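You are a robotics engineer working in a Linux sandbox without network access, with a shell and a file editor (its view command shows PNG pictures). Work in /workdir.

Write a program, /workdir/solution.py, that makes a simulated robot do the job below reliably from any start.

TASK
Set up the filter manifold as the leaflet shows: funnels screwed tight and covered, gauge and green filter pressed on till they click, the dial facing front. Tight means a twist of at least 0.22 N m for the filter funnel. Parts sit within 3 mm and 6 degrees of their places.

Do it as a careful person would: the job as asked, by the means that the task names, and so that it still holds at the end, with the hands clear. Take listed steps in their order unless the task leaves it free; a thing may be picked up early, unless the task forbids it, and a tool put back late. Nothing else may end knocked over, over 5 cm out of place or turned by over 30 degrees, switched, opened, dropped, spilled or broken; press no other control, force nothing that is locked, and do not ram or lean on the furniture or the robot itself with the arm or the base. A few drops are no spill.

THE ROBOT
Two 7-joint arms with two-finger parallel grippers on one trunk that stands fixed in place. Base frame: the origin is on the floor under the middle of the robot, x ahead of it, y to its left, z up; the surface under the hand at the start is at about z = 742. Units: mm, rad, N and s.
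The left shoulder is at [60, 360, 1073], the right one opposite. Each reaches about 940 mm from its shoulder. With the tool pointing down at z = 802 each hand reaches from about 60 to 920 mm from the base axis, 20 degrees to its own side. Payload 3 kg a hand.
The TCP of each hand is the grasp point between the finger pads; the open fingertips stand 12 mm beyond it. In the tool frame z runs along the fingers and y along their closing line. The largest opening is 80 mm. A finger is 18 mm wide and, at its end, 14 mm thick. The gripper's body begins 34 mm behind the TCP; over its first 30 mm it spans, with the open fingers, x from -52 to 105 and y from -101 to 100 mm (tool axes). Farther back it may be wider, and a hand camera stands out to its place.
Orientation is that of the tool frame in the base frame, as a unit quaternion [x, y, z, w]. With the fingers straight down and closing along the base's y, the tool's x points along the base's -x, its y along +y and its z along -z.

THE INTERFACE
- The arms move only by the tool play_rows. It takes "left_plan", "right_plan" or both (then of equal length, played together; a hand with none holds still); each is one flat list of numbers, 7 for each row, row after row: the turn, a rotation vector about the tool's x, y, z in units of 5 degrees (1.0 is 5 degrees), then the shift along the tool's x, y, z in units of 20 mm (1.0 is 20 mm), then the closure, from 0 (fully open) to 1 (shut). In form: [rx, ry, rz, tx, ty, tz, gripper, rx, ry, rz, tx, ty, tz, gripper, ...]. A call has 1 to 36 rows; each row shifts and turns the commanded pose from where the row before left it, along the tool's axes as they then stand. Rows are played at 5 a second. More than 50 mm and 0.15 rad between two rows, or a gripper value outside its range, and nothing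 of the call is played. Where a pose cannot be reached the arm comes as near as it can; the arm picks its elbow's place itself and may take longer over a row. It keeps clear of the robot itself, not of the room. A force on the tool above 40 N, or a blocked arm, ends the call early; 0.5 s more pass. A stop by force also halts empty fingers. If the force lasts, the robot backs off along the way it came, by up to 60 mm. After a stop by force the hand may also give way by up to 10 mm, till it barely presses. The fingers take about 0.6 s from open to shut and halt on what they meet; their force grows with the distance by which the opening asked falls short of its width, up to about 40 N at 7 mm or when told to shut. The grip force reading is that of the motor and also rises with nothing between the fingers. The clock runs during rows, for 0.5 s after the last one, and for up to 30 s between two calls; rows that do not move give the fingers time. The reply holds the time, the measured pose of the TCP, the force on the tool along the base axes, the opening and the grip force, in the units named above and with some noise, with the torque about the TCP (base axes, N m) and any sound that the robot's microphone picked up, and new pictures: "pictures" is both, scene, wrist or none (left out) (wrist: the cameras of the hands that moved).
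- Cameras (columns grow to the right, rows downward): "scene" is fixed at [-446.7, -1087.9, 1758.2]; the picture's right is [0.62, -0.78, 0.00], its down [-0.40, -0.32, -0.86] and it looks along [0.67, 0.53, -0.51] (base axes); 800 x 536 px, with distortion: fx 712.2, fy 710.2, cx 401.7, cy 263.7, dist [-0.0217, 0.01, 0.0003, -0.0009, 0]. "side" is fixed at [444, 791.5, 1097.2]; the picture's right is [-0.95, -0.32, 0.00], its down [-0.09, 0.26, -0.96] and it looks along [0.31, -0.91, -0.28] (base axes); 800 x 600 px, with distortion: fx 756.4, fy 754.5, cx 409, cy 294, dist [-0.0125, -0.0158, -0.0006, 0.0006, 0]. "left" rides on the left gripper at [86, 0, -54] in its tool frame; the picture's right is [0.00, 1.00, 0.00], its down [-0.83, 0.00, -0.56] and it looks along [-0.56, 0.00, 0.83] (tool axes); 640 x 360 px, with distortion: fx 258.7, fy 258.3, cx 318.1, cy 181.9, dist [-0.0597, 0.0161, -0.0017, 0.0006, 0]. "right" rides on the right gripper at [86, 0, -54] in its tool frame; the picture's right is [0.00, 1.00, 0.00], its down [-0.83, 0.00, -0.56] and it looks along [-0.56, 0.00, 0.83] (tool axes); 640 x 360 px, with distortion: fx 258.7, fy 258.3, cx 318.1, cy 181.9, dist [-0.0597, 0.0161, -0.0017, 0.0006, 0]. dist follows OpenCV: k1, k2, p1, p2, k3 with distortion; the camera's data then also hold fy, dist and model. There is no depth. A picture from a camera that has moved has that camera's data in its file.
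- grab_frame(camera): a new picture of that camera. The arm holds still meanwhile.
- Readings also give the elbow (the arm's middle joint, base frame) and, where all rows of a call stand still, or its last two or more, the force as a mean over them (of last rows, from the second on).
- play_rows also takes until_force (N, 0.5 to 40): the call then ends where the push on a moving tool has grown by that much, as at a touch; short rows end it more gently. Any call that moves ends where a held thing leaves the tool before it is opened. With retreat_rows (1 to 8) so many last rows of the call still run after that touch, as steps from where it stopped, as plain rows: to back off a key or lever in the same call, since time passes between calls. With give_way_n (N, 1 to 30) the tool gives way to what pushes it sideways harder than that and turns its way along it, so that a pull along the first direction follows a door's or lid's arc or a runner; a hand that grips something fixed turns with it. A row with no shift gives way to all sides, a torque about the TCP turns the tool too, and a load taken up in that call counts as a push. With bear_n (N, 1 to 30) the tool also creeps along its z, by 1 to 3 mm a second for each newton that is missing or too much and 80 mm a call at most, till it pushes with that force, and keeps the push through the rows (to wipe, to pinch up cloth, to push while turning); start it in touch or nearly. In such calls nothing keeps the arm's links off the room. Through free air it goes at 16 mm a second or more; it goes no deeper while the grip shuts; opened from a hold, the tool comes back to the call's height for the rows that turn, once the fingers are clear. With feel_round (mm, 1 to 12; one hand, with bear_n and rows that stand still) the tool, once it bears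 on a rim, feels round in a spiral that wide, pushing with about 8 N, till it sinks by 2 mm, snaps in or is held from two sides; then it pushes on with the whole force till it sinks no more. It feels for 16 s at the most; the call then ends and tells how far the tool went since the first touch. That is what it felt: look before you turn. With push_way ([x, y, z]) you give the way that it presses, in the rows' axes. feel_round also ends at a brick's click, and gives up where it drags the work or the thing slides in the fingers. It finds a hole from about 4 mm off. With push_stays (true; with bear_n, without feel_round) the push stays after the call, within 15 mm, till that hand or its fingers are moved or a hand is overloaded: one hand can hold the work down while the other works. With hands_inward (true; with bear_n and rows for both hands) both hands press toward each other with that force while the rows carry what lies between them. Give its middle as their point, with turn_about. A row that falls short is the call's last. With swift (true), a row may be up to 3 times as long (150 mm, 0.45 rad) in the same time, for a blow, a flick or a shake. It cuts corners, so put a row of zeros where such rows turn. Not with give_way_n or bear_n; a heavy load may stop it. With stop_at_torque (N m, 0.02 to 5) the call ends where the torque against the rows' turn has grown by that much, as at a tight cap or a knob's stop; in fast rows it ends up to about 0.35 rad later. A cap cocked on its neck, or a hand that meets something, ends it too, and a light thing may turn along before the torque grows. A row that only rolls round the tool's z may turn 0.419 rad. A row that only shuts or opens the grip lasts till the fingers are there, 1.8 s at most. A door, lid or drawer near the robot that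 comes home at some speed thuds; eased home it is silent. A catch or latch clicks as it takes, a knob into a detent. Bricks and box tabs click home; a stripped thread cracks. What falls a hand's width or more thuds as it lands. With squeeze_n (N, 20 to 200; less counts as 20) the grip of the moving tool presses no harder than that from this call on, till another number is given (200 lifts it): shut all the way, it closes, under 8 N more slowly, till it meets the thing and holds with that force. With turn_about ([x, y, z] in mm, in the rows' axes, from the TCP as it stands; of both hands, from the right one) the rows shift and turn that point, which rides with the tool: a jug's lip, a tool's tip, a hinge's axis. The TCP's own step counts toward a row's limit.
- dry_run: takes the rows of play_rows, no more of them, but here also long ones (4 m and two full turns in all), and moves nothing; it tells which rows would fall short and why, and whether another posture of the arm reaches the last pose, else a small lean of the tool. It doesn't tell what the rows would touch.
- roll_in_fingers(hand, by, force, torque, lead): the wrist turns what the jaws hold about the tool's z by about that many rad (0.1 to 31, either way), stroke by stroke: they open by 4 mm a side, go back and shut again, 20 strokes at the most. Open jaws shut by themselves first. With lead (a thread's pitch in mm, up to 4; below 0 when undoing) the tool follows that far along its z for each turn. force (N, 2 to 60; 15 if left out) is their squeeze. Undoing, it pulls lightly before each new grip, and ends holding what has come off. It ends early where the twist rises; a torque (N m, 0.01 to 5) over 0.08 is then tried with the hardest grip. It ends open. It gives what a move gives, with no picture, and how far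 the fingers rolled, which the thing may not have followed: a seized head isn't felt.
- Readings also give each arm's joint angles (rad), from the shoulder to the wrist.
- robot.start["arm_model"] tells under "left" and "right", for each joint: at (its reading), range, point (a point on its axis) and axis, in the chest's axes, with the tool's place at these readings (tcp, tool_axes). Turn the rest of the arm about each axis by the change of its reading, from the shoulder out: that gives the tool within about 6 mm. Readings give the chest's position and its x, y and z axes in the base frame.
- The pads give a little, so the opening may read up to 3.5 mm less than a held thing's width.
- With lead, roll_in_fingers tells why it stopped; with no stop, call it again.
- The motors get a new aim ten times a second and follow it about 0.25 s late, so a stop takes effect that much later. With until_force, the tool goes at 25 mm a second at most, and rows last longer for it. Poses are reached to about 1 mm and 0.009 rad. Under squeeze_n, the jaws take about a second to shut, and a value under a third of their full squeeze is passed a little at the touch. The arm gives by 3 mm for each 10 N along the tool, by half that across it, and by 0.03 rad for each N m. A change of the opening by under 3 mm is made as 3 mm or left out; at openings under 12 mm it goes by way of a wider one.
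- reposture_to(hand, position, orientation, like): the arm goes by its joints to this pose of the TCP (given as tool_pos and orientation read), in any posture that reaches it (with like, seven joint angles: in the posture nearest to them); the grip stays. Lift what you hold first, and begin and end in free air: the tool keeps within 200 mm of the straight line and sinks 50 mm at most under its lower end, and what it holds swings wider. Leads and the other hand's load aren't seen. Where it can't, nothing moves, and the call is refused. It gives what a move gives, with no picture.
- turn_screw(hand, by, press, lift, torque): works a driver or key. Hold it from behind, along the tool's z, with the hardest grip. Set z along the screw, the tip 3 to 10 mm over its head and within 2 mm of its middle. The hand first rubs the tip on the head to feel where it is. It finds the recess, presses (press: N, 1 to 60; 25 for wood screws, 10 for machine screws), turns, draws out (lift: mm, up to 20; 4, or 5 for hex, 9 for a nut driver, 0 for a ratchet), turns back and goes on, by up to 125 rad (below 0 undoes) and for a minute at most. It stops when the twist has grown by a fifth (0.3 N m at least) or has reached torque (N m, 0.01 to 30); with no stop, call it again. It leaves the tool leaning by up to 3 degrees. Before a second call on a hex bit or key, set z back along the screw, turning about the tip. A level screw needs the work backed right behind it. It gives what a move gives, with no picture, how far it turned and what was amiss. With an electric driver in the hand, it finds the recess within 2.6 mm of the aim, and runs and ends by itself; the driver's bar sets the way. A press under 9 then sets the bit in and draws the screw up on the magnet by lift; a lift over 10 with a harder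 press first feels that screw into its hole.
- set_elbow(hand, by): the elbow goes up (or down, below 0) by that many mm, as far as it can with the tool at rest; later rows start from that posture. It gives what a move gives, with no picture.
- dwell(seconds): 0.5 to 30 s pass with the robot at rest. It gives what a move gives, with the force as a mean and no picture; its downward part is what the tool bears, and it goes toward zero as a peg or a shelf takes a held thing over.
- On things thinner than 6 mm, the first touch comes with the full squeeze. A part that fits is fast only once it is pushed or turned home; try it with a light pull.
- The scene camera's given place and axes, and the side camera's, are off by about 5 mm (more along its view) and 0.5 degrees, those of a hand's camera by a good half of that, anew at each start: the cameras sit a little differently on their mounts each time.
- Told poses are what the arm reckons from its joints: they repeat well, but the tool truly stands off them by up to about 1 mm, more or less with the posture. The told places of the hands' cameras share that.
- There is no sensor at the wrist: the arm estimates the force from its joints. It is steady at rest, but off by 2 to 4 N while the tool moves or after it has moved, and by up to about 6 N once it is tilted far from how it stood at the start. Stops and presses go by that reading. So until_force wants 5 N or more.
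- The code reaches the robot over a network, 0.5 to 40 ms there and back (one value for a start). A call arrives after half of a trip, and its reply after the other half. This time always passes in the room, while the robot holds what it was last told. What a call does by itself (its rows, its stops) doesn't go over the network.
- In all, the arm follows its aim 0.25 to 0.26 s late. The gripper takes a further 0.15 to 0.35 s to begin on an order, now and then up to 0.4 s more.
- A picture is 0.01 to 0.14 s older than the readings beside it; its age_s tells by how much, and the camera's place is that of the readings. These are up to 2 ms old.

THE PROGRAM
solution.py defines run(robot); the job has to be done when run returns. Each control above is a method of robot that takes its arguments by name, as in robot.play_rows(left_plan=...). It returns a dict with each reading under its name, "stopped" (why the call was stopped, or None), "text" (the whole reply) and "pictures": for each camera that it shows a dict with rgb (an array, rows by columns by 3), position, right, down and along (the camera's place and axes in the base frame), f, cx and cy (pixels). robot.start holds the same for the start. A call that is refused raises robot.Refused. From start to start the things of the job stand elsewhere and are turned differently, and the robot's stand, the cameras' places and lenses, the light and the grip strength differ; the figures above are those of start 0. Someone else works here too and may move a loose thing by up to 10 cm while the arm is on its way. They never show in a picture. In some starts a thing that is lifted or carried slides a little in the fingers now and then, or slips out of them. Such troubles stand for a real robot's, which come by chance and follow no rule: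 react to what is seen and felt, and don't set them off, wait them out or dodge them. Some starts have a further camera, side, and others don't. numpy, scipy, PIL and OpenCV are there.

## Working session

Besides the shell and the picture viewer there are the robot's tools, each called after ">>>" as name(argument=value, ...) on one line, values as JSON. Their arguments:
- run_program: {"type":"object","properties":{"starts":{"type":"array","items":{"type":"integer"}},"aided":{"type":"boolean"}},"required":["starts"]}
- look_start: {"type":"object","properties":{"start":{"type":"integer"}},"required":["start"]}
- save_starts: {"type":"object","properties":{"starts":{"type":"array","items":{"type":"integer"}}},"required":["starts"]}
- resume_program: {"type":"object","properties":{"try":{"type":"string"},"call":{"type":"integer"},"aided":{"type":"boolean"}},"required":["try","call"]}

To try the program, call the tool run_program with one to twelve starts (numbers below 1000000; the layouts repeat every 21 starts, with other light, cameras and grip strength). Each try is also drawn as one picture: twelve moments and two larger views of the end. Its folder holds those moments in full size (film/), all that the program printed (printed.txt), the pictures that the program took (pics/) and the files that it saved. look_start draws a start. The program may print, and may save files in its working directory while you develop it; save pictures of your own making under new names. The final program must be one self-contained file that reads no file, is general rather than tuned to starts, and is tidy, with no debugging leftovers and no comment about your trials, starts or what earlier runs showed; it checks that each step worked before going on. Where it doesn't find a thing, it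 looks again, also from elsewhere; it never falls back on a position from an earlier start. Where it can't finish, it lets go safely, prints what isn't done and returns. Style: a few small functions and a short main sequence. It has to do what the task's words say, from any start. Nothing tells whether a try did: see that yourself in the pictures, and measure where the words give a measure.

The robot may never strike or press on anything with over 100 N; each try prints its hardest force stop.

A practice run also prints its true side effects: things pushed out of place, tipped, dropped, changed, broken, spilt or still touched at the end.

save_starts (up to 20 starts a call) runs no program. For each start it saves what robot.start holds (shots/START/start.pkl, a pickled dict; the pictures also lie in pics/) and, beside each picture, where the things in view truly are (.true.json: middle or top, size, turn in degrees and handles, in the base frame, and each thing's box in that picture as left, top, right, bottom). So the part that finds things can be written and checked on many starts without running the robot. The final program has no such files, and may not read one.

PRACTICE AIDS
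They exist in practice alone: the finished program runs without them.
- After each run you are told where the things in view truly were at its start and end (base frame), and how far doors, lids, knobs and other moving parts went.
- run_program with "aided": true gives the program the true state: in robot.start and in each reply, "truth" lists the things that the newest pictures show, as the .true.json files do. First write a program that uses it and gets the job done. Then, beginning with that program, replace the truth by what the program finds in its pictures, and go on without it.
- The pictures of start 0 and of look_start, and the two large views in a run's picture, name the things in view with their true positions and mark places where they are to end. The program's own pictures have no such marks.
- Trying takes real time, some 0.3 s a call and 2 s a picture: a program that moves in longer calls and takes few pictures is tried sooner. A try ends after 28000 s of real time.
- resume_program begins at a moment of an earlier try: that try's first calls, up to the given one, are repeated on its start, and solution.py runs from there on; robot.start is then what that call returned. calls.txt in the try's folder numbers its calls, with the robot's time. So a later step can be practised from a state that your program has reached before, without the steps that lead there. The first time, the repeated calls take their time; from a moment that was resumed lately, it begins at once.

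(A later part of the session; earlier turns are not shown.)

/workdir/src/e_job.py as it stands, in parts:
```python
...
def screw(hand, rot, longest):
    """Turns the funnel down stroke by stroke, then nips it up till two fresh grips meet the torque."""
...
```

```bash
cd /workdir && cat src/c_hands.py src/d_bench.py
```

```text
# ---------------------------------------------------------------- hands

class Setback(Exception):
    """A step did not work out, and can be tried again after a new look."""


class Stuck(Exception):
    """A step failed in a way that trying again could only make worse."""


REACH = 710
# In tool axes: where the pads bear; points on a finger's tip and back; points on the body, camera and wrist.
PAD = 4 * Z
FINGER_BACK = np.array([*grid((-9, 0, 9), (0, 7), [12]), *[
    (x, np.interp(z, (-23, -5, 12), (26, 18, 14)), z) for x in (-10, 0, 10) for z in range(-24, 13, 4)]])
BODY = np.vstack([grid(span(22, 11), np.linspace(-101, 101, 21), [-34]), grid((-22, 22), span(100, 20), [-70]),
                  grid((-52, -40), span(18, 9), (-43, -81)), grid([96], span(13, 13), [-46]),
                  grid((45, 60, 75, 110), span(13, 13), [-63]),
                  *[turned(np.arange(0, 360, 20)).apply([60, 0, z]) for z in (-100, -150, -200, -250)]])


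def fingers(opening):
    finger = FINGER_BACK + Y * opening / 2
    return np.r_[finger, finger * [1, -1, 1]] - PAD


def spread(points, rots):
    """The points as each of the rotations turns them."""
    return points @ np.swapaxes(rots.as_matrix(), -1, -2)


def facing(heading, lean):
    """The tool's orientation with the fingers down, their tips leaning out toward the heading."""
    return turned(heading, 180 - lean)


def wrapped(degrees):
    return (degrees + 180) % 360 - 180


class Hand:
    """One arm; its position is that of the pads, and `load` is what it holds, in its own axes."""

    def __init__(self, robot, name, side):
        self.robot, self.name, self.side, self.reply = robot, name, side, robot.start
        self.shoulder = np.array([60, 360 * side, 1073])
        self.closure, self.load, self.clicked, self.camera = 0, None, False, None

    def read(self, what):
        return np.array(self.reply[f'{self.name}_{what}'], float)

    rot = property(lambda self: Rot.from_quat(self.read('orientation')))
    pos = property(lambda self: self.read('tool_pos') + self.rot.apply(PAD))
    held = property(lambda self: self.load.carried(self.pos, self.rot))

    def hold(self, thing):
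        self.load = thing.carried(-self.rot.inv().apply(self.pos), self.rot.inv())

    def plumb(self, rot):
        """This orientation, corrected if the load would hang askew in it."""
        hanging = self.load.carried(0, rot)
        return hanging.tipped(0).rot * self.load.rot.inv() if 3.5 < hanging.tilt < 25 else rot

    def shot(self):
        return self.reply['pictures'][self.name], self.read('tool_pos'), self.rot, self.read('opening')

    def stretch(self, pos, rot):
        """How far the wrist is from the shoulder."""
        along = rot.apply(Z)
        way = pos - 211 * along - self.shoulder
        return norm(way - 88 * unit(way - along * (way * along).sum(-1, keepdims=True)))

    def drawn_in(self, pos, rot):
        """The place, brought nearer to the shoulder if the arm does not reach it."""
        excess = np.maximum(self.stretch(pos, rot) - REACH, 0)
        return pos - 1.2 * excess[..., None] * unit((pos - self.shoulder) * [1, 1, 0])

    def bearing(self, pos):
        return np.degrees(np.arctan2(pos[..., 1] - self.shoulder[1], pos[..., 0] - self.shoulder[0]))

    def twist(self, pos, rot):
        """How far the hand is turned about the vertical from the middle of the wrist's range."""
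        x, y = rot.as_quat().T[:2]
        return wrapped(2 * np.degrees(np.arctan2(-x, y)) - self.bearing(pos) + 45 * self.side)

    def between(self, start, end, step, turn):
        """Poses from start to end, at most so many mm and degrees apart, turning within the wrist's range."""
        swing = self.twist(*end) + self.bearing(end[0]) - self.twist(*start) - self.bearing(start[0])
        rest = ((turned(swing) * start[1]).inv() * end[1]).as_rotvec()
        count = max(norm(end[0] - start[0]) / step, np.hypot(swing, 1.1 * np.degrees(norm(rest))) / turn)
        share = np.linspace(0, 1, int(count) + 2)
        rots = turned(share * swing) * start[1] * Rot.from_rotvec(np.outer(share, rest))
        return self.drawn_in(start[0] + np.outer(share, end[0] - start[0]), rots), rots

    def play(self, rows, **options):
        self.reply = self.robot.play_rows(**{f'{self.name}_plan': np.ravel(rows).tolist()}, **options)
        self.clicked |= bool(re.search('heard.*(snap|click)', self.reply['text']))
        if self.load and (self.read('opening') < 3 or 'left the tool' in self.reply['text']):
            lost, self.load = self.load, None
            raise Setback(f'the {lost.kind.name} slipped out of the fingers')

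    def move(self, *poses, step=35, turn=7, pictures='none', **options):
        """Moves through the poses, and tells whether something stopped it on the way."""
        path = [(self.pos, self.rot)]
        for pose in poses:
            points, rots = self.between(path[-1], pose, step, turn)
            path += [(points[i], rots[i]) for i in range(1, len(points))]
        rows = [np.r_[(a.inv() * b).as_rotvec(degrees=True) / 5, (a.inv().apply(q - b.apply(PAD) - p) + PAD) / 20,
                      self.closure] for (p, a), (q, b) in zip(path, path[1:] + path[-1:])]
        while rows:
            self.play(rows[:36], pictures='none' if rows[36:] else pictures, **options)
            rows = [] if self.reply['stopped'] or 'out of reach' in self.reply['text'] else rows[36:]
        return bool(self.reply['stopped'])

    def go(self, *poses, **options):
        """Moves through free air, and checks that the hand arrives."""
        pos, rot = poses[-1]
        if self.move(*poses, **options) or norm(self.pos - pos) > 6 or (self.rot * rot.inv()).magnitude() > 0.07:
            raise Setback(f'the {self.name} hand did not get to {pos.round()}')

    def unwind(self):
        """Brings the arm back to its first posture, if its shoulder has wound away from that."""
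        first = np.array(self.robot.start[f'{self.name}_joint angles'])
        if abs(self.read('joint angles') - first)[:3].max() > 0.9:
            with suppress(self.robot.Refused):
                self.reply = self.robot.reposture_to(hand=self.name, position=self.read('tool_pos').tolist(),
                                                     orientation=self.rot.as_quat().tolist(), like=first.tolist())

    def look(self, *poses, **options):
        self.go(*poses, pictures='wrist', **options)
        return View(*self.shot(), *self.camera)

    def check_load(self, view):
        held = track_held(self.held, view)
        if held.score < 0.25:
            raise Setback(f'the {held.kind.name} has shifted in the fingers')
        self.hold(held)

    def lift(self):
        """Lifts the load a little; if more comes with it than a loose part weighs, puts it back."""
        pos, rot, name = self.pos, self.rot, self.load.kind.name
        if self.move((pos + 22 * Z, rot), step=6) or self.read('ft_force')[2] < -11:
            self.move((pos, rot), step=3)
            self.release()
            raise Setback(f'the {name} does not come free')

    def jaws(self, opening):
        self.closure = max(0, 1 - opening / 80)
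        self.play([[0] * 6 + [self.closure]] * 2)

    def release(self, room=12):
        self.load = None
        self.jaws(self.read('opening') + room)


# ---------------------------------------------------------------- the bench

STEPS = [(GAUGE, NIPPLES[0]), (FILTER, NIPPLES[1])] + [(k, y) for k in (SUPPORT, FUNNEL, COVER) for y in STATIONS]
LIKELY, SURE = 0.6, 0.85
# In the manifold's axes: tops of its feet and levers, and the slope behind it where the leaflet leans.
FITTINGS = np.vstack([[(x, y, min(56, 72 - abs(x))) for x in span(62, 2) for y in (-123, -120, -117, 117, 120, 123)],
                      grid(np.arange(-32, -10, 2), np.add.outer(STATIONS, span(4, 2)).ravel(), [70]),
                      [(95 + 0.6 * z, y, z) for y in span(220, 2) for z in range(0, 240, 3)]])
LANE = 110
# Tops of the pegs and sockets on which parts stand in their tray.
HOLDERS = {kind: grid(span(r, 2), span(r, 2), [21]) for kind, r in ((GAUGE, 4), (FILTER, 4), (SUPPORT, 8))}
# Heights that the hand's body keeps over the bare bench, over the trays, and everywhere else.
BARE, TRAY, CLUTTER = 5, 19, 62
# What it costs a plan to bring the hand within so many mm of something.
CROWDING = {0: 200, 2: 30, 4: 6, 6: 3, 14: 1}


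def cells(points):
    """Row and column of each point in a map of the bench with cells of 2 mm."""
    index = np.clip(np.rint((points[..., :2] - [300, -900]) / 2), 0, [399, 799]).astype(np.int32)
    return index[..., 0], index[..., 1]


def around(points, margin):
    """Which cells of the map lie within the margin of the area that the points span."""
    outside = np.ones((400, 800), np.uint8)
    cv2.fillConvexPoly(outside, cv2.convexHull(np.stack(cells(np.array(points))[::-1], -1)), 0)
    return cv2.distanceTransform(outside, cv2.DIST_L2, 5) < margin / 2


def sits(seat, views):
    """Whether the pictures show the part that belongs on this seat there."""
    found = fit(seat, nearest(views, seat))
    return found.score > 0.38 and found.matches(seat, 4.5, 6.5)


class Bench:
    """What is known of the things on the bench."""

    def __init__(self):
        self.manifold = None
        self.loose = []         # parts that lie about
        self.laid_out = []      # the parts as they were first found
        self.first_views = []   # the pictures that showed them so
        self.done = []          # steps that are done
        self.doubted = []       # finds that a close look did not bear out

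    table = property(lambda self: self.manifold.pos[2] if self.manifold else 742)
    things = property(lambda self: [self.manifold, *self.loose])
    mounted = property(lambda self: [self.seat(*step) for step in self.done])
    complete = property(lambda self: not any(map(self.missing, PARTS)))
    certain = property(lambda self: not self.laid_out or all(self.credit(part) > SURE for part in self.loose))
    to_do = property(lambda self: [step for step in STEPS if step not in self.done])

    def seat(self, kind, y):
        return Thing(kind, self.manifold.at([0, y, kind.seat]), self.manifold.rot)

    def lane(self, pos, y):
        """Places that lead to a seat over the bare bench, so that nothing is carried along over the manifold."""
        x0, y0, _ = self.manifold.rot.inv().apply(pos - self.manifold.pos)
        return self.manifold.at([[-LANE, np.clip(y0, -200, 200), 0]] * int(x0 > -LANE) + [[-LANE, y, 0]])

    def stock(self, kind):
        return [part for part in self.loose if part.kind is kind]

    def missing(self, kind):
        return len(self.stock(kind)) < sum(k is kind for k, _ in self.to_do)

    def note(self, done):
        self.done = done
        self.manifold = replace(self.manifold, extras=[
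            lathe.placed(np.array([0, y, kind.seat])) for kind, y in done for lathe in kind.lathes])

    def find_manifold(self, views):
        found = fit(self.manifold, nearest(views, self.manifold), self.loose, LEVEL) if self.manifold else Thing(MANIFOLD)
        for view in sorted(views, key=lambda v: abs(v.eye[1] - np.mean([w.eye[1] for w in views]))):
            if found.score < 0.75:
                found = best([found, *search(found, view, views, self.table)])
        if found.score > 0.5:
            self.manifold = found.settled()
        return found.score > 0.5

    def credit(self, part):
        """A find's score, weighed by how likely it is that a part lies just so."""
        unmoved = any(p.kind is part.kind and p.matches(part, 8, 8) for p in self.laid_out)
        doubts = sum(p.kind is part.kind and clash(part, p) for p in self.doubted)
        sunk = max(0, self.table - 2 - part.bottom)
        credit = part.score * 1.4 ** unmoved * np.exp(-(sunk / 6) ** 2)
        return min(credit, 0.55 + (credit - 0.55) * 0.6 ** doubts)

    def look_alike(self, part):
        """Whether a find is something else, which the first pictures show in that place as well."""
        if not self.laid_out or any(norm(p.middle - part.middle) < 40 for p in self.laid_out):
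            return False
        return fit(part, nearest(self.first_views, part), (), NUDGED, FINE).score > 0.6 * part.score

    def refit(self, part, views):
        views, others = nearest(views, part), [thing for thing in self.things if thing is not part]
        return at_rest(fit(part, views, others, FREE, FINE), views, others)

    def admit(self, parts, views, least):
        """Adds the likeliest of these finds, as long as parts of their kind are missing."""
        for part in sorted(parts, key=self.credit, reverse=True):
            known = any(clash(part, other) for other in self.things + self.mounted)
            if self.missing(part.kind) and self.credit(part) > 0.7 * least and not known:
                part = self.refit(part, views)
                if self.credit(part) > least and not self.look_alike(part):
                    self.loose.append(part)

    def take_stock(self, fresh, views):
        """Checks that the parts, and the covers on the funnels, are where they were, and looks for the others."""
        self.note([(kind, y) for kind, y in self.done if kind is not COVER or sits(self.seat(kind, y), views)])
        known = [self.refit(part, views) for part in self.loose]
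        self.loose = [part for part in known if self.credit(part) > SURE]
        unsure = [part for part in known if part not in self.loose]
        begun = bool(self.laid_out)
        for on_manifold in sorted({False, begun}):
            for kind in filter(self.missing, PARTS):
                level = self.table + (kind.seat + 6 if on_manifold else 3)
                for view in nearest(fresh, self.manifold) if on_manifold else fresh:
                    unsure += search(Thing(kind), view, views, level, self.things, begun)
                self.admit(unsure, views, SURE)
        self.admit(unsure, views, LIKELY)

    def refind(self, part, view):
        """The loose part as a close picture shows it, unless the manifold blocks the view."""
        if self.manifold.hides(part.cloud[::23], view.eye).mean() > 0.6:
            return part
        self.loose.remove(part)
        found = track(part, view, self.things, FREE, grid(span(12, 1.2), span(12, 1.2), span(3, 3)))
        found = at_rest(found, [view], self.things)
        if found.score < 0.45 or any(clash(found, other) for other in self.loose):
            self.doubted.append(part)
            raise Setback(f'the {part.kind.name} is not where it was')
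        self.loose.append(found)
        return found

    def refind_manifold(self, view, held):
        found = track(self.manifold, view, [held, *self.loose], NUDGED, grid(span(8, 1), span(8, 1), [0]))
        if found.score < 0.33:
            raise Setback('the manifold is not where it was')
        self.manifold = found.settled()

    def relief(self, but):
        """For each margin, a map of the heights that the hand has to stay above."""
        places = np.array([thing.pos for thing in (self.manifold, *self.laid_out)])
        floor = np.where(around(np.r_[places, places * Y], 105), BARE, CLUTTER)
        for side in (1, -1):
            tray = places[side * (places[:, 1] - places[0, 1]) > 0]
            floor = np.maximum(floor, TRAY * around(tray, 65)) if len(tray) else floor
        points = np.vstack([self.manifold.at(FITTINGS), *[thing.cloud for thing in self.things if thing is not but],
                            *[HOLDERS[p.kind] + [*p.pos[:2], self.table] for p in self.laid_out if p.kind in HOLDERS]])
        tops = np.zeros(floor.shape, np.float32)
        np.maximum.at(tops, cells(points), points[:, 2])
        return {margin: np.maximum(self.table + floor, margin + cv2.dilate(
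            tops, cv2.getStructuringElement(cv2.MORPH_ELLIPSE, (margin + 1,) * 2))) for margin in CROWDING}


# ---------------------------------------------------------------- planning

SWINGS = span(150, 5)
ROOMS = 24, 10      # how much wider than a part the jaws open: as a rule, and in a tight place


@dataclass
class Plan:
    """How to take a part (`hold`: the tool's orientation in the part's axes) and how to put it down again,
    on its seat or, as a step on the way, at a spot on the bench."""
    cost: float
    hand: Hand
    part: Thing
    hold: Rot
    opening: float
    end: Rot
    spot: np.ndarray


def grasp(part, hold):
    """The hand's pose for holding a part, with the fingertips just clear of what it lies on."""
    height, width = part.grip
    pos, rot = part.at(Z * height), part.rot * hold
    lowest = pos[2] + spread(fingers(width + ROOMS[0]), rot)[..., 2].min(-1)
    return pos + np.multiply.outer(np.maximum(part.bottom + 1 - lowest, 0), Z), rot


class Planner:
    """Chooses hand, grip and route for one part; `failed` holds poses that did not work out."""

    def __init__(self, bench, hands, failed, part):
        self.bench, self.hands, self.failed, self.part, self.relief = bench, hands, failed, part, bench.relief(part)

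    def crowding(self, pos, rots, opening):
        tips = pos[..., None, :] + spread(fingers(min(opening, 80)), rots)
        tips[..., 2] = np.maximum(tips[..., 2], self.bench.table + TRAY + 1)
        points = np.concatenate([tips, pos[..., None, :] + spread(BODY - PAD, rots)], -2)
        where = cells(points)
        return sum(cost * (points[..., 2] < self.relief[margin][where]).any(-1) for margin, cost in CROWDING.items())

    def strain(self, hand, pos, rots):
        stretch, twist = hand.stretch(pos, rots), hand.twist(pos, rots)
        cost = 0.5 * np.maximum(stretch - REACH + 30, 0) + 20 * np.maximum(stretch - REACH + 8, 0)
        cost += 0.05 * abs(twist - 45 * hand.side + hand.bearing(pos) / 2) + 5 * np.maximum(abs(twist) - 145, 0)
        for who, where, rot in self.failed:
            cost += 15 * (who is hand) * (norm(pos - where) < 30) * np.exp(-((rots * rot.inv()).magnitude() / 0.5) ** 2)
        return cost

    @cached_property
    def spot(self):
        """A bare place in front of the manifold that both hands reach."""
        spots = self.bench.manifold.at(grid((-185, -210, -160), span(120, 15), [0]))
        ground = self.relief[14][cells(spots[:, None] + grid(span(32, 8), span(48, 8), [0]))]
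        wanted = np.clip(self.bench.manifold.pos + [-185, 30, 0], [0, -130, 0], [np.inf, 0, np.inf])
        return spots[np.argmin(norm(spots - wanted) + 200 * (ground - self.bench.table).mean(1))]

    def plans(self, part, seat, spot, room):
        """Each hand's best way to take the part to its seat or, given a spot, to stand it up there."""
        kind, (height, width) = part.kind, part.grip
        holds = grid(range(0, 360, 90 if kind is GAUGE else 5), range(-180, 180, 5))
        axes = (part.rot * facing(*holds.T)).as_matrix()
        holds = holds[(axes[:, 2, 2] < -0.55) & (abs(axes[:, 2, 1]) < abs(axes[:, 2, 1]).min() + 0.3)]
        pos, rots = grasp(part, facing(*holds.T))
        caution = 6 if any(norm(where - part.middle) < 40 for _, where, _ in self.failed) else 1
        taking = caution * self.crowding(pos, rots, width + room) + 40 * abs(rots.apply(Y)[:, 2])
        taking += 0.3 * (pos[:, 2] - part.at(Z * height)[2]) ** 2
        ends = grid(range(0, 360, 5), span(55, 5))
        end_pos, end_rots = (seat.pos if spot is None else spot) + Z * max(height, 20), seat.rot * facing(*ends.T)
        giving = self.crowding(end_pos, end_rots, width + 12) + 0.4 * abs(ends[:, 1] - kind.lean)
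        askew = abs(holds[:, 1:] - ends[:, 1]) + 0.15 * (kind is GAUGE) * abs(wrapped(holds[:, :1] - ends[:, 0]))
        for hand in self.hands:
            costs = np.add.outer(taking + self.strain(hand, pos, rots), giving + self.strain(hand, end_pos, end_rots))
            costs += askew * (1000 if spot is None else 0.8)
            i, j = np.unravel_index(costs.argmin(), costs.shape)
            yield Plan(costs[i, j], hand, part, facing(*holds[i]), width + room, end_rots[j], spot)

    def choices(self, seat, room):
        """The workable next moves that bring the part nearer to the seat."""
        detour = 6 + min(plan.cost for plan in self.plans(seat.resting(self.spot), seat, None, room))
        return [replace(plan, cost=plan.cost + extra) for spot, extra in ((None, 0), (self.spot, detour))
                for plan in self.plans(self.part, seat, spot, room) if plan.cost < CROWDING[0]]

    def swing_costs(self, hand, pos, rot, opening):
        rots = turned(SWINGS) * rot
        return self.crowding(pos, rots, opening) + self.strain(hand, pos, rots)

    def berth(self, hand):
        """The hand's orientation, turned about the vertical to suit putting its load on the spot."""
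        costs = self.swing_costs(hand, self.spot + Z * (hand.pos[2] - hand.held.bottom), hand.rot, 80)
        return turned(SWINGS[costs.argmin()]) * hand.rot

    def stroke(self, hand, pos, rot):
        """Start and angle of the longest free clockwise turn of the hand about the vertical, a quarter at most."""
        free = SWINGS[self.swing_costs(hand, pos, rot, 66) < CROWDING[2]]
        run = max(np.split(free, np.flatnonzero(np.diff(free) > 5) + 1), key=len)
        if len(run) < 4:
            raise Setback('there is no room to turn the funnel')
        run = run[max(0, (len(run) - 19) // 2):][:19]
        return turned(run[-1]) * rot, run[-1] - run[0]

    def rakes(self):
        """For each hand that can: cost, hand, and a pose with its shut fingers as far behind the part as they get."""
        heading, lean, behind = grid(range(0, 360, 10), span(50, 5), range(0, 48, 2)).T
        pos = self.part.middle + np.outer(behind, self.bench.manifold.rot.apply(X))
        pos[:, 2] = max(pos[0, 2], self.bench.table + 22)
        rots = self.bench.manifold.rot * facing(heading, lean)
        for hand in self.hands:
            costs = self.crowding(pos, rots, 0) + self.strain(hand, pos, rots) + 0.1 * abs(lean) + 1.5 * (48 - behind)
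            if costs.min() < CROWDING[0]:
                yield costs.min(), hand, pos[costs.argmin()], rots[costs.argmin()]

    def route(self, hand, pos, rot, via=()):
        """Poses that lead to this one, rising no sooner and no higher than what is in the way requires."""
        poses = [(hand.pos, hand.rot), *[(place, rot) for place in (*via, pos)]]
        shape = np.vstack([fingers(80), BODY - PAD, hand.load.cloud[::11] if hand.load else PAD])
        ground, height, route = np.maximum(self.relief[14], self.relief[0] + 14), hand.pos[2], []
        for start, end in zip(poses, poses[1:]):
            points, rots = hand.between(start, end, 8, 4)
            swept = spread(shape, rots)
            height = max(height, end[0][2], (ground[cells(points[:, None] + swept)] - swept[..., 2]).max() + 3)
            route += [(np.r_[place[:2], height], turn) for place, turn in (start, end)]
        return route + [(pos, rot)]
```

```bash
cd /workdir && cat src/e_job.py
```

```text
# ---------------------------------------------------------------- the job

THREAD_PITCH, THREAD_TURN, NIP, TIGHT = 3, 720, 6, 0.55
PROBES = [0 * X, *turned(np.array([0, 180, 90, 270])).apply(2 * X), *turned(np.arange(0, 360, 60)).apply(3.8 * X)]


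def insert(hand, seat, rot):
    """Lowers the held part onto its seat, feeling for the opening if it meets the rim."""
    home = seat.pos - rot.apply(hand.load.pos)
    for probe in PROBES:
        hand.go((home + probe + Z * (seat.kind.depth + 4), rot), step=6)
        for _ in range(2):
            hand.move((home + probe - 4 * Z, rot), step=1.5, until_force=6)
            if hand.pos[2] - home[2] < seat.kind.depth / 2 + 0.5:
                return
    raise Setback(f'the {seat.kind.name} does not go onto its seat')


def press(hand):
    """Pushes down in small steps, yielding sideways, till the part clicks; then takes the push off."""
    calm, aim = hand.read('ft_force'), hand.pos[2]
    while not hand.clicked and hand.read('ft_force')[2] < 33 and hand.pos[2] - aim < 36:
        hand.move((hand.pos + 0.2 * (hand.read('ft_force') - calm) * [1, 1, 0] - 3 * Z, hand.rot), step=1.6)
        aim = hand.pos[2] if hand.reply['stopped'] else aim - 3
        if hand.reply['stopped']:
            break
    hand.move((hand.pos + Z * max(0, hand.pos[2] - aim - 1), hand.rot), step=5)
    if not hand.clicked:
        raise Setback(f'the {hand.load.kind.name} did not click')
    hand.release()


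def leave(hand, seat):
    """Lets go of a part that only rests on its seat, and looks whether it sits right."""
    hand.release()
    if not sits(seat, [hand.look((hand.pos + 60 * Z, hand.rot), step=15)]):
        raise Setback(f'the {seat.kind.name} does not sit right')


def screw(hand, rot, longest):
    """Turns the funnel down stroke by stroke, then nips it up till two fresh grips meet the torque."""
    top, total, stops = hand.pos, 0, []

    def level(angle):
        return top - Z * THREAD_PITCH * min(angle, THREAD_TURN) / 360

    while total < THREAD_TURN + 360 and stops[-3:] != ['early'] * 3:
        slack = THREAD_TURN - NIP - total
        stroke, pace = (min(slack, longest), 3) if slack > 3 else (max(slack + 2.5 * NIP, NIP), 1.5)
        stopped = hand.move((level(total + stroke) - 0.7 * Z, turned(-stroke) * rot), turn=pace, stop_at_torque=TIGHT)
        total += max(1, hand.twist(top, rot) - hand.twist(top, hand.rot))
        firm = slack <= 3 and (stopped or hand.read('wrist_torque')[2] > TIGHT - 0.1)
        stops.append('firm' if firm else 'early' if stopped else None)
        hand.release(8)
        if stops[-3:].count('firm') == 2:
            return
        hand.move((level(total), rot))
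        hand.jaws(0)
    hand.release(8)
    raise Stuck('a funnel does not screw tight')


class Job:
    def __init__(self, robot):
        self.hands = Hand(robot, 'left', 1), Hand(robot, 'right', -1)
        self.bench, self.failed, self.trying = Bench(), [], []

    def planner(self, part=None):
        return Planner(self.bench, self.hands, self.failed, part)

    def plan(self, parts, seat):
        for room in ROOMS:
            plans = [plan for part in parts for plan in self.planner(part).choices(seat, room)]
            if plans:
                return min(plans, key=lambda plan: plan.cost)

    def rise(self, hand):
        if hand.pos[2] < self.bench.table + 225:
            hand.move((np.r_[hand.pos[:2], self.bench.table + 230], hand.rot), step=40)

    def park(self, but=None):
        for hand in self.hands:
            pos = np.array([640, 460 * hand.side, self.bench.table + 300])
            if hand is not but and norm(hand.pos - pos) > 20:
                self.rise(hand)
                hand.move((pos, facing(0, 0)), step=40)
                hand.unwind()

    def sweep(self, x):
        """Pictures from a row of places above the bench; the first ones also calibrate the cameras."""
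        views = []
        for hand, places in zip(self.hands, ((20, 160, 300), (-540, -400, -260, -120))):
            self.park(but=hand)
            self.rise(hand)
            hand.jaws(80)
            shots = []
            for y in places:
                hand.move((np.array([x, y, self.bench.table + 231]), facing(0, -10)), step=40, pictures='wrist')
                shots.append(hand.shot())
            hand.camera = hand.camera or calibrate([View(*shot, np.zeros(6), None) for shot in shots])
            views += [View(*shot, *hand.camera) for shot in shots]
        return views

    def survey(self):
        """Finds the manifold and the parts, looking from elsewhere while some are missing."""
        views, seen = [], False
        for x in (680, 740, 600):
            fresh = self.sweep(x)
            views += fresh
            if self.bench.find_manifold(fresh):
                self.bench.take_stock(fresh, views)
                seen = True
                if self.bench.complete and self.bench.certain:
                    break
        if not seen:
            raise Stuck('the manifold is not to be seen')
        if not self.bench.laid_out:
            self.bench.laid_out, self.bench.first_views = list(self.bench.loose), views

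    def rake(self, part):
        """Sweeps a part that no grip reaches out into the open, if it lies close in front of the manifold."""
        ahead = self.bench.manifold.rot.apply(X)
        gap, ways = (self.bench.manifold.pos - part.middle) @ ahead, list(self.planner(part).rakes())
        self.bench.doubted.append(part)
        if 0 < gap < 130 and ways:
            _, hand, pos, rot = min(ways, key=lambda way: way[0])
            self.park(but=hand)
            self.trying, hand.closure = [(hand, pos, rot)], 1
            hand.go(*self.planner().route(hand, pos + 55 * Z, rot))
            hand.move((pos, rot), step=3, until_force=6)
            hand.move((hand.pos - ahead * (140 - gap + (pos - part.middle) @ ahead), rot), step=5, until_force=15)
        self.bench.loose.remove(part)

    def approach(self, seat):
        """Brings a hand over a part, looking from two heights, till the part is seen to lie still."""
        parts = self.bench.stock(seat.kind)
        parts = [part for part in parts if part.bottom > self.bench.table + 40] or parts
        for _ in range(5):
            plan = self.plan(parts, seat)
            if not plan:
                for part in parts[:1]:
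                    self.rake(part)
                raise Setback(f'no {seat.kind.name} could be taken')
            hand, part = plan.hand, plan.part
            self.park(but=hand)
            self.trying = [(hand, *grasp(part, plan.hold))]
            hand.closure = max(0, 1 - plan.opening / 80)
            for rise in (75, 28):
                pos, rot = grasp(part, plan.hold)
                route = self.planner().route(hand, pos + Z * rise, rot) if rise == 75 else [(pos + Z * rise, rot)]
                part = self.bench.refind(part, hand.look(*route))
                if not part.matches(plan.part, 6, 7):
                    break
            else:
                return replace(plan, part=part)
            parts = [part]
        raise Setback(f'the {seat.kind.name} does not lie still')

    def pick(self, seat):
        plan = self.approach(seat)
        hand, part = plan.hand, plan.part
        pos, rot = grasp(part, plan.hold)
        hand.go((pos + 16 * Z, rot), (pos, rot), step=5, until_force=12)
        hand.jaws(0)
        hand.hold(part)
        hand.load = hand.load.moved(-Y * hand.load.at(Z * part.grip[0])[1])
        between = hand.load.cloud[(abs(hand.load.cloud[:, ::2]) < 9).all(1), 1]
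        if abs(hand.read('opening') - 2 * between.max(initial=0)) > 5:
            hand.release()
            raise Setback(f'the fingers did not close on the {part.kind.name} as they should')
        self.bench.loose.remove(part)
        hand.lift()
        self.trying = []
        return plan

    def set_down(self, hand, spot, rot):
        """Puts the held part on the bench."""
        def home():
            hanging = hand.load.carried(0, rot)
            return hanging.resting(spot).pos - hanging.pos

        hand.go(*self.planner().route(hand, home() + 20 * Z, rot), step=30)
        for _ in range(3):
            hand.move((home() - 8 * Z, rot), step=2, until_force=6)
            if hand.pos[2] < home()[2] + 3:
                break
        self.bench.loose.append(hand.held.settled().resting(spot))
        hand.release(20)
        hand.go((hand.pos + 60 * Z, rot), step=15)

    def hover(self, hand, kind, y, rot):
        """Brings the held part over its seat, looking from two heights at how it hangs and where the seat is."""
        def above(gap):
            return self.bench.seat(kind, y).pos - hand.plumb(rot).apply(hand.load.pos) + Z * gap, hand.plumb(rot)

        lane = self.bench.lane(hand.pos, y)
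        view = hand.look(*self.planner().route(hand, *above(kind.depth + 38), lane), step=30)
        hand.check_load(view)
        self.bench.refind_manifold(view, hand.held)
        view = hand.look(above(kind.depth + 14), step=8)
        hand.check_load(view)
        if kind is not FUNNEL:
            self.bench.refind_manifold(view, hand.held)
        return self.bench.seat(kind, y), hand.plumb(rot)

    def install(self, hand, kind, y, rot):
        """Brings the held part to its seat and fastens it there."""
        if kind is FUNNEL:
            rot, stroke = self.planner().stroke(hand, self.bench.seat(kind, y).pos - rot.apply(hand.load.pos), rot)
        seat, rot = self.hover(hand, kind, y, rot)
        self.trying, hand.clicked = [(hand, hand.pos - 14 * Z, rot)], False
        insert(hand, seat, rot)
        if kind is FUNNEL:
            screw(hand, rot, stroke)
        elif kind in (GAUGE, FILTER):
            press(hand)
        else:
            leave(hand, seat)
        self.bench.note(self.bench.done + [(kind, y)])
        self.trying = []
        hand.go((np.r_[hand.pos[:2], seat.pos[2] + seat.grip[0] + 70], hand.rot), step=15)

    def mount(self, kind, y):
        for _ in range(8):
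            plan = self.pick(self.bench.seat(kind, y))
            if plan.spot is None:
                return self.install(plan.hand, kind, y, plan.end)
            self.set_down(plan.hand, plan.spot, plan.end)
        raise Setback(f'the {kind.name} will not stand up')

    def let_go(self):
        """Empties the hands, and keeps in mind which pose did not work out."""
        self.failed, self.trying = self.failed + self.trying, []
        for hand in 3 * self.hands:
            with suppress(Setback):
                if hand.load:
                    hand.lift()
                    self.set_down(hand, self.planner().spot, self.planner().berth(hand))
            with suppress(Setback):
                if hand.load and hand.move((np.r_[hand.pos[:2], self.bench.table], hand.rot), step=4, until_force=7):
                    hand.release()
                elif hand.load:
                    self.park()


def run(robot):
    job = Job(robot)
    for _ in range(16):
        try:
            job.survey()
            steps = job.bench.to_do
            if not steps or not job.bench.stock(steps[0][0]):
                break
            for kind, y in steps:
                job.mount(kind, y)
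        except (Setback, robot.Refused) as setback:
            print(f'Looking again: {setback}.')
            job.let_go()
        except Stuck as reason:
            print(f'Giving up: {reason}.')
            break
    job.park()
    for kind, y in job.bench.to_do:
        print(f'Not done: the {kind.name} at {y} mm from the middle of the manifold.')
```

```bash
cd /workdir && ls runs/023_start145 && cat dev/wrap.py && cat dev/tight.py dev/story.py | head -80 && sed -n 170,215p runs/023_start145/calls.txt | cut -c1-300
```

```text
calls.txt
film
film.png
log.json
pics
printed.txt
solution.py
trace.txt


# ---- development logging
import json, sys, time, traceback
cv2.setNumThreads(0)
np.set_printoptions(suppress=True, precision=1, linewidth=200)
_LOG, _N, _TRUTH, _F = [], [0], [[]], []
_NAMES = {GAUGE: ('vacuum gauge', 67), FILTER: ('pump guard filter', 48), SUPPORT: ('membrane support', 26), FUNNEL: ('filter funnel', 80), COVER: ('funnel cover', 29), MANIFOLD: ('filter manifold', 90)}
def _say(*a):
    if not _F: _F.append(open('trace.txt', 'w'))
    print(*a, file=_F[0], flush=True)
def _hl(r):
    h = np.degrees(np.arctan2(-r.apply(Y)[0], r.apply(Y)[1]))
    return '%d/%d/%d' % (round(h), round(np.degrees(np.arcsin((turned(-h) * r).apply(Z)[0]))), round(np.degrees(np.arcsin(r.apply(Y)[2]))))
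def _tell(t):
    n, h = _NAMES[t.kind]; c = t.at(Z * h / 2); T = [o for o in _TRUTH[0] if o['name'] == n]
    s = f"{t.kind.name.split()[1]} s {t.score:.2f} at {c} tilt {t.tilt:.0f}"
    if t.kind in (GAUGE, MANIFOLD): s += ' yaw %.1f' % np.degrees(np.arctan2(*t.rot.apply(X)[1::-1]))
    if T:
        o = min(T, key=lambda o: norm(c - o['centre'])); s += f" ERR {c - o['centre']} tilt {o['tilt']}" + (f" yaw {o['yaw'] + 90}" if t.kind in (GAUGE, MANIFOLD) else '')
    return s
def _wrap(owner, name, after):
    f = owner[name] if isinstance(owner, dict) else getattr(owner, name)
    def g(*a, **k):
        r = f(*a, **k); after(r, *a, **k); return r
    owner.__setitem__(name, g) if isinstance(owner, dict) else setattr(owner, name, g)
def _stack(): return [f.name for f in traceback.extract_stack() if f.name in ('park', 'sweep', 'approach', 'pick', 'set_down', 'install', 'insert', 'press', 'screw', 'let_go', 'release', 'jaws', 'review', 'refind', 'refind_manifold', 'check_load', 'confirm', 'hover', 'leave', 'free', 'rake', 'lift')]
class _Robot:
    def __init__(s, robot): s.robot, s.start, s.Refused = robot, robot.start, robot.Refused
    def __getattr__(s, k): return getattr(s.robot, k)
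    def play_rows(s, **k):
        l = s.robot.play_rows(**k); _N[0] += 1; n = 'left' if 'left_plan' in k else 'right'; h = _JOB[0].hands[n == 'right']; tag = '.'.join(_stack()[-2:])
        extra = [x[:130] for x in l['text'].split('\n') if not x.startswith(('left_', 'right_', 'chest', 'clock', 'truth')) and 'joints allow' not in x and 'stops so far' not in x]
        _say(_N[0], tag, n[0], 't', l['clock'], l[n + '_tool_pos'], _hl(Rot.from_quat(l[n + '_orientation'])), 'F', l[n + '_ft_force'], 'Tz', l[n + '_wrist_torque'][2], 'o', l[n + '_opening'], 'j%.1f' % l[n + '_joint angles'][0], extra or '')
        if l.get('pictures'):
            _TRUTH[0] = l.get('truth', []) + (_TRUTH[0] if tag == 'sweep' and _LOG and _LOG[-1]['tag'] == 'sweep' else [])
            e = dict(n=_N[0], tag=tag, hand=n, pos=l[n + '_tool_pos'], quat=l[n + '_orientation'], opening=l[n + '_opening'], truth=l.get('truth', []), cam=list(map(float, l['pictures'][n]['position'])))
            if h.load: e['load'] = [h.load.kind.name, list(h.load.pos), list(h.load.rot.as_quat())]
            _LOG.append(e)
        return l
def _dump():
    for e in _LOG:
        c = _JOB[0].hands[e['hand'] == 'right'].camera
        if c: e['mount'], e['grey'] = [list(map(float, x)) for x in c]
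    json.dump(_LOG, open('log.json', 'w'))
_JOB = []
_wrap(Hand, 'unwind', lambda r, s: _say('## unwind', s.name, s.read('joint angles'), s.pos))
_wrap(Job, '__init__', lambda r, s, robot: _JOB.append(s))
_wrap(Job, 'survey', lambda r, s: [_say('## survey', _tell(t)) for t in s.bench.things if t] + [_say('## done', len(s.bench.done), 'cpu %.0f' % time.process_time())])
_wrap(Job, 'plan', lambda p, *a: p and _say('## plan', p.part.kind.name, p.hand.name, '%.0f' % p.cost, _hl(p.part.rot * p.hold), '>', _hl(p.end), p.spot))
_wrap(globals(), 'track', lambda r, t, *a, **k: _say('##', _stack()[-1], _tell(r), 'moved', r.middle - t.middle))
_wrap(globals(), 'fit', lambda r, t, *a, **k: sys._getframe(2).f_code.co_name == 'sits' and _say('##', sys._getframe(2).f_code.co_name, _tell(r), 'moved', r.middle - t.middle))
Setback.__init__ = lambda s, m: (_say('## SETBACK', m), Exception.__init__(s, m))[1]
_run = run
def run(robot):
    try: _run(_Robot(robot))
    finally: _dump(); _say('## END cpu %.0f' % time.process_time())
import json,sys,glob,numpy as np
for r in sorted(sum([glob.glob(f'/workdir/runs/{a}*') for a in sys.argv[1:]],[])):
    L=json.load(open(r+'/log.json')); starts={}; my=None; ends={}
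    for e in L:
        m=[t for t in e['truth'] if t['name']=='filter manifold']
        if not m: continue
        m=m[0]
        for t in e['truth']:
            if t['name']=='filter funnel' and abs(t['centre'][0]-m['centre'][0])<25 and abs(t['centre'][1]-m['centre'][1])<95:
                k=round((t['centre'][1]-m['centre'][1])/81.5); h=t['foot_top_z'][0]-m['foot_top_z'][0]
                if h>95: starts[k]=t['yaw']-m['yaw']
                elif h>75: ends.setdefault(k,[]).append(t['yaw']-m['yaw'])
    print(r[14:],[round(float((starts[k]-np.mean(ends[k])+180)%360-180),1) for k in starts if k in ends],end='; ')
import re,sys
L=open(f'/workdir/runs/{sys.argv[1].replace("_","_start")}/trace.txt').read().split('\n'); lo,hi=map(int,sys.argv[2:4]) if len(sys.argv)>2 else (0,9999)
def short(l):
    l=re.sub(r"stopped in row (\d+) \(\w+ hand\): the (\w+ \w+).*?['\"]\]",r"S\1 \2]",l); l=re.sub(r'\w+ hand out of reach, approached as far as the arm can: row \d+','REACH',l)
    l=re.sub(r' t \d+\.\d| Tz \S+| moved .*','',l); l=re.sub(r'(\d{2,})\.\d?(?=[ ,\]])',r'\1',l); return re.sub(r' +',' ',l.replace(',',''))[:190]
n=0;rev=[];odd=False
for i,l in enumerate(L):
    if l[:1].isdigit(): n=int(l.split()[0])
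    if not lo<=n<=hi: continue
    if 'SETBACK' in l:
        print(short(L[i-2] if 'FORCED' in L[i-3] else L[i-1])); print('  !!',l[11:]); odd=True
    elif l.startswith('## survey'):
        p=[float(x) for x in re.search(r'at \[(.*?)\]',l)[1].split()]
        if not odd and n<30: rev.append(p)
        elif not any(max(abs(a-b) for a,b in zip(p,q))<9 for q in rev): print(n,short(l))
    elif l.startswith('## plan') and float(l.split()[5])>18: print(n,short(l))
    elif re.search('leant|blocked|its limit|thud|crack|reach',l) and 'SETBACK' not in L[i+1]+L[i+2]: print(short(l))
170 459.7 s play_rows
171 461.9 s play_rows
172 463.8 s play_rows
173 465.3 s play_rows
174 470.5 s play_rows
175 472.2 s play_rows
176 473.4 s play_rows
177 476.6 s play_rows
178 483.5 s play_rows
179 484.8 s play_rows
180 488.1 s play_rows
181 489.9 s play_rows
182 496.7 s play_rows
183 498.0 s play_rows
184 501.3 s play_rows
185 502.2 s play_rows
186 503.1 s play_rows
187 504.2 s play_rows
188 505.1 s play_rows
189 506.9 s play_rows
190 513.8 s play_rows
191 515.1 s play_rows
192 518.5 s play_rows
193 520.3 s play_rows
194 527.6 s play_rows
195 529.1 s play_rows
196 532.4 s play_rows
197 534.3 s play_rows
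198 541.2 s play_rows
199 542.5 s play_rows
200 545.8 s play_rows
201 547.6 s play_rows
202 554.5 s play_rows
203 556.5 s play_rows
204 559.8 s play_rows
205 561.6 s play_rows
206 568.6 s play_rows
207 569.9 s play_rows
208 573.2 s play_rows
209 574.8 s play_rows
210 580.7 s play_rows
211 582.5 s play_rows
212 585.4 s play_rows
213 587.0 s play_rows
214 590.3 s play_rows
215 591.6 s play_rows
```

```bash
cd /workdir && awk '/^17[0-9] /{p=1} /^225 /{p=0} p' runs/023_start145/trace.txt | cut -c1-330
```

```text
170 pick r t 461.9 [659.9, -355.5, 819.7] 0/25/0 F [0.8, -1.5, -1.7] Tz -0.1 o 79.9 j0.9 
171 pick.jaws r t 463.8 [659.9, -355.6, 819.8] 0/25/0 F [1.3, -1.6, -1.5] Tz -0.11 o 58.0 j0.9 
172 pick.lift r t 465.3 [660.1, -354.8, 841.5] 0/25/0 F [2.2, -0.4, -3.6] Tz -0.24 o 58.0 j0.9 
173 install.hover r t 470.5 [816.2, -14.0, 953.4] 71/25/0 F [-0.4, -1.2, -1.9] Tz 0.03 o 58.0 j0.7 
## check_load funnel s 1.23 at [816.9 -12.4 920.8] tilt 0 ERR [-0.1  0.6  0.8] tilt 0 moved [-0.2 -0.3 -0.6]
## refind_manifold manifold s 1.29 at [817.7 -92.8 788.4] tilt 0 yaw 0.6 ERR [-0.3  1.2  0.4] tilt 0 yaw 1.0 moved [-0.8  0.6 -0. ]
174 install.hover r t 472.2 [816.8, -12.1, 930.9] 71/25/0 F [1.1, -2.2, -1.7] Tz 0.08 o 58.0 j0.7 
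## check_load funnel s 1.22 at [817.  -10.8 899. ] tilt 1 ERR [0.  1.2 1. ] tilt 0 moved [-0.1 -0.1  0.7]
175 install.insert r t 473.4 [816.2, -13.5, 918.4] 71/25/0 F [-1.2, -1.8, -1.2] Tz 0.07 o 58.0 j0.7 
176 install.insert r t 476.6 [816.4, -13.1, 902.0] 71/25/0 F [-0.8, -2.0, -1.2] Tz -0.11 o 58.0 j0.7 ["stopped in row 13 (right hand): the force on the tool changed by as much as was asked; the commanded pose now lies on the row's li"]
177 install.screw r t 483.5 [815.6, -11.3, 901.1] -19/25/0 F [2.7, -0.3, -6.4] Tz -0.11 o 58.0 j1.0 
178 release.jaws r t 484.8 [815.8, -11.4, 902.2] -19/25/0 F [0.1, 1.2, -1.8] Tz -0.21 o 65.9 j1.0 
179 install.screw r t 488.1 [816.1, -13.0, 901.1] 71/25/0 F [0.2, -2.2, -1.5] Tz 0.08 o 65.9 j0.7 
180 screw.jaws r t 489.9 [816.2, -12.9, 901.2] 71/25/0 F [-1.1, -2.6, -2.1] Tz 0.04 o 58.0 j0.7 
181 install.screw r t 496.7 [815.4, -11.3, 900.3] -19/25/0 F [0.8, -0.3, -1.0] Tz -0.12 o 58.0 j1.0 
182 release.jaws r t 498.0 [815.2, -10.4, 900.8] -19/25/0 F [1.5, 0.4, -2.2] Tz -0.27 o 65.9 j1.0 
183 install.screw r t 501.3 [816.0, -13.5, 901.2] 71/25/0 F [-1.3, -1.6, -3.0] Tz -0.01 o 65.9 j0.7 
184 screw.jaws r t 502.2 [815.6, -13.4, 901.2] 71/25/0 F [-2.1, -2.1, -3.0] Tz 0.09 o 57.8 j0.7 ['stopped in row 1 (right hand): the force on the tool passed its limit at 40 N (the readings are from after the stop); the commande']
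185 install.screw r t 503.1 [815.7, -13.1, 901.5] 64/26/0 F [1.1, -2.0, 0.5] Tz 0.17 o 57.8 j0.7 ['stopped in row 3 (right hand): the held thing left the tool; the commanded pose is now the measured one']
186 release.jaws r t 504.2 [815.6, -13.1, 901.5] 64/26/0 F [1.7, -1.8, -1.1] Tz 0.18 o 65.8 j0.7 
187 install.screw r t 505.1 [816.1, -13.3, 900.2] 71/25/0 F [-1.7, -1.9, -0.5] Tz -0.13 o 65.8 j0.7 
188 screw.jaws r t 506.9 [816.0, -13.2, 900.2] 71/25/0 F [-2.0, -1.4, -0.7] Tz -0.12 o 58.0 j0.7 
189 install.screw r t 513.8 [814.9, -11.1, 899.2] -19/25/0 F [-2.6, -2.4, -0.6] Tz -0.16 o 58.0 j1.0 
190 release.jaws r t 515.1 [815.4, -10.2, 900.5] -19/25/0 F [1.3, -1.1, -2.0] Tz -0.21 o 65.9 j1.0 
191 install.screw r t 518.5 [815.7, -14.4, 899.5] 71/25/0 F [-1.8, -1.7, -1.9] Tz 0.01 o 65.9 j0.7 
192 screw.jaws r t 520.3 [815.7, -14.2, 899.7] 71/25/0 F [-1.8, -1.1, -1.7] Tz -0.16 o 57.8 j0.7 
193 install.screw r t 527.6 [814.6, -10.9, 898.5] -19/25/0 F [-4.2, -0.1, 0.7] Tz -0.2 o 57.8 j1.0 
194 release.jaws r t 529.1 [814.6, -10.9, 898.5] -19/25/0 F [0.6, 0.1, -1.7] Tz -0.25 o 65.8 j1.0 
195 install.screw r t 532.4 [817.6, -13.0, 897.4] 71/25/0 F [0.3, -1.6, -1.1] Tz 0.07 o 65.8 j0.6 
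196 screw.jaws r t 534.3 [817.3, -12.3, 898.4] 71/25/0 F [-5.3, -2.9, -0.7] Tz -0.04 o 58.0 j0.6 
197 install.screw r t 541.2 [816.4, -11.3, 897.4] -20/25/0 F [2.0, -3.8, -2.2] Tz -0.27 o 58.0 j1.0 
198 release.jaws r t 542.5 [816.1, -10.0, 897.5] -20/25/0 F [0.7, -0.8, -2.3] Tz -0.22 o 65.9 j1.0 
199 install.screw r t 545.8 [816.5, -13.3, 898.4] 71/25/0 F [0.2, -2.5, -1.2] Tz 0.0 o 65.9 j0.7 
200 screw.jaws r t 547.6 [816.5, -13.3, 898.6] 71/25/0 F [-1.1, -3.4, -0.9] Tz -0.03 o 57.7 j0.7 
201 install.screw r t 554.5 [815.4, -10.7, 897.5] -20/25/0 F [-7.4, -5.6, 1.8] Tz 0.01 o 57.7 j1.0 
202 release.jaws r t 556.5 [815.3, -10.7, 897.4] -20/25/0 F [-0.4, -1.1, -1.6] Tz 0.01 o 65.7 j1.0 
203 install.screw r t 559.8 [817.8, -12.8, 896.3] 71/25/0 F [-1.3, -1.7, -1.0] Tz -0.07 o 65.7 j0.6 
204 screw.jaws r t 561.6 [817.5, -12.3, 896.4] 71/25/0 F [0.0, -1.2, -1.3] Tz 0.04 o 57.7 j0.6 
205 install.screw r t 568.6 [816.8, -11.0, 895.3] -19/25/0 F [0.4, -3.6, -3.0] Tz -0.21 o 57.7 j1.0 
206 release.jaws r t 569.9 [815.9, -10.0, 895.9] -19/25/0 F [0.7, 1.4, -1.9] Tz -0.27 o 65.7 j1.0 
207 install.screw r t 573.2 [816.7, -13.0, 897.0] 71/25/0 F [-0.8, -1.7, -1.1] Tz -0.03 o 65.7 j0.6 
208 screw.jaws r t 574.8 [816.8, -13.1, 897.0] 71/25/0 F [-0.2, -1.4, -0.2] Tz 0.06 o 57.5 j0.6 
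209 install.screw r t 580.7 [815.5, -11.2, 896.3] -6/25/0 F [-1.4, -3.0, -0.6] Tz -0.31 o 57.5 j1.0 
210 release.jaws r t 582.5 [815.5, -11.3, 896.3] -6/25/0 F [1.8, -0.4, -2.7] Tz -0.27 o 65.7 j1.0 
211 install.screw r t 585.4 [817.0, -12.6, 894.8] 71/25/0 F [-0.6, -1.4, -0.5] Tz 0.06 o 65.7 j0.6 
212 screw.jaws r t 587.0 [816.9, -12.4, 894.7] 71/25/0 F [0.1, -1.7, -0.2] Tz 0.1 o 57.3 j0.6 
213 install.screw r t 590.3 [816.3, -12.9, 894.6] 56/25/0 F [-2.7, -2.5, -1.2] Tz 0.33 o 57.1 j0.7 
214 release.jaws r t 591.6 [816.2, -12.9, 895.8] 56/25/0 F [-1.0, -0.3, -0.3] Tz -0.17 o 65.1 j0.7 
215 install.screw r t 592.9 [816.0, -13.2, 896.0] 71/25/0 F [0.2, -2.4, -0.6] Tz 0.02 o 65.1 j0.6 
216 screw.jaws r t 594.7 [816.2, -13.3, 896.1] 71/25/0 F [2.6, -2.3, 0.5] Tz 0.35 o 57.5 j0.6 
217 install.screw r t 596.1 [816.1, -13.3, 896.1] 69/25/0 F [1.2, -2.8, 0.3] Tz -0.36 o 57.5 j0.6 ['stopped in row 4 (right hand): the torque grew by the amount asked; the commanded pose is now the measured one']
218 release.jaws r t 597.2 [816.1, -13.2, 896.2] 69/25/0 F [-0.1, -2.6, 0.0] Tz 0.02 o 65.7 j0.6 
219 install.screw r t 598.1 [816.3, -13.1, 895.6] 71/25/0 F [0.2, -1.4, -1.9] Tz 0.0 o 65.7 j0.6 
220 screw.jaws r t 599.9 [816.2, -13.1, 895.7] 71/25/0 F [1.0, -0.8, -1.6] Tz -0.31 o 57.4 j0.6 
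221 install.screw r t 600.8 [816.2, -13.1, 895.7] 71/25/0 F [2.3, -1.8, -1.6] Tz 0.11 o 57.4 j0.6 ['stopped in row 2 (right hand): the torque grew by the amount asked; the commanded pose is now the measured one']
222 release.jaws r t 602.2 [816.2, -13.1, 895.8] 71/25/0 F [-0.4, -3.1, -0.7] Tz 0.08 o 65.4 j0.6 
223 install r t 603.9 [815.7, -12.9, 965.0] 71/25/0 F [-0.7, -1.2, -1.2] Tz 0.05 o 65.4 j0.6 
## plan filter funnel right 2 0/25/0 > 46/25/0 None
224 pick.approach r t 609.2 [760.9, -354.9, 894.5] 0/25/0 F [2.2, 0.3, -0.4] Tz -0.27 o 79.9 j0.7 
## refind funnel s 1.39 at [ 762.4 -354.1  787.3] tilt 0 ERR [1.4 0.9 0.3] tilt 0 moved [ 0.2 -0.3 -0.7]
```

```bash
cd /workdir && grep -h "screw" runs/02[0-3]_*/trace.txt | grep -v "the torque against\|torque" | grep "\['" | cut -c1-260 | head -30; echo; grep -c "screw.jaws" runs/023_*/trace.txt; python3 dev/tight.py 023
```

```text
184 screw.jaws r t 502.2 [815.6, -13.4, 901.2] 71/25/0 F [-2.1, -2.1, -3.0] Tz 0.09 o 57.8 j0.7 ['stopped in row 1 (right hand): the force on the tool passed its limit at 40 N (the readings are from after the stop); the commande']
185 install.screw r t 503.1 [815.7, -13.1, 901.5] 64/26/0 F [1.1, -2.0, 0.5] Tz 0.17 o 57.8 j0.7 ['stopped in row 3 (right hand): the held thing left the tool; the commanded pose is now the measured one']

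runs/023_start140/trace.txt:27
runs/023_start141/trace.txt:34
runs/023_start142/trace.txt:29
runs/023_start143/trace.txt:29
runs/023_start144/trace.txt:27
runs/023_start145/trace.txt:32
runs/023_start146/trace.txt:29
runs/023_start147/trace.txt:28
runs/023_start148/trace.txt:29
runs/023_start149/trace.txt:28
runs/023_start150/trace.txt:28
runs/023_start151/trace.txt:30
023_start140 [5.2, 10.0, 7.0]; 023_start141 [9.0, 6.0, 7.0]; 023_start142 [10.0, 8.8, 7.0]; 023_start143 [7.0, 8.0, 9.0]; 023_start144 [7.0, 7.0, 7.0]; 023_start145 [7.0, 7.0, 8.0]; 023_start146 [7.0, 6.0, 8.0]; 023_start147 [8.0, 6.2, 8.0]; 023_start148 [6.1, 9.0, 7.0]; 023_start149 [9.8, 8.0, 10.0]; 023_start150 [7.0, 9.0, 8.0]; 023_start151 [7.4, 8.2, 9.0]; 
```

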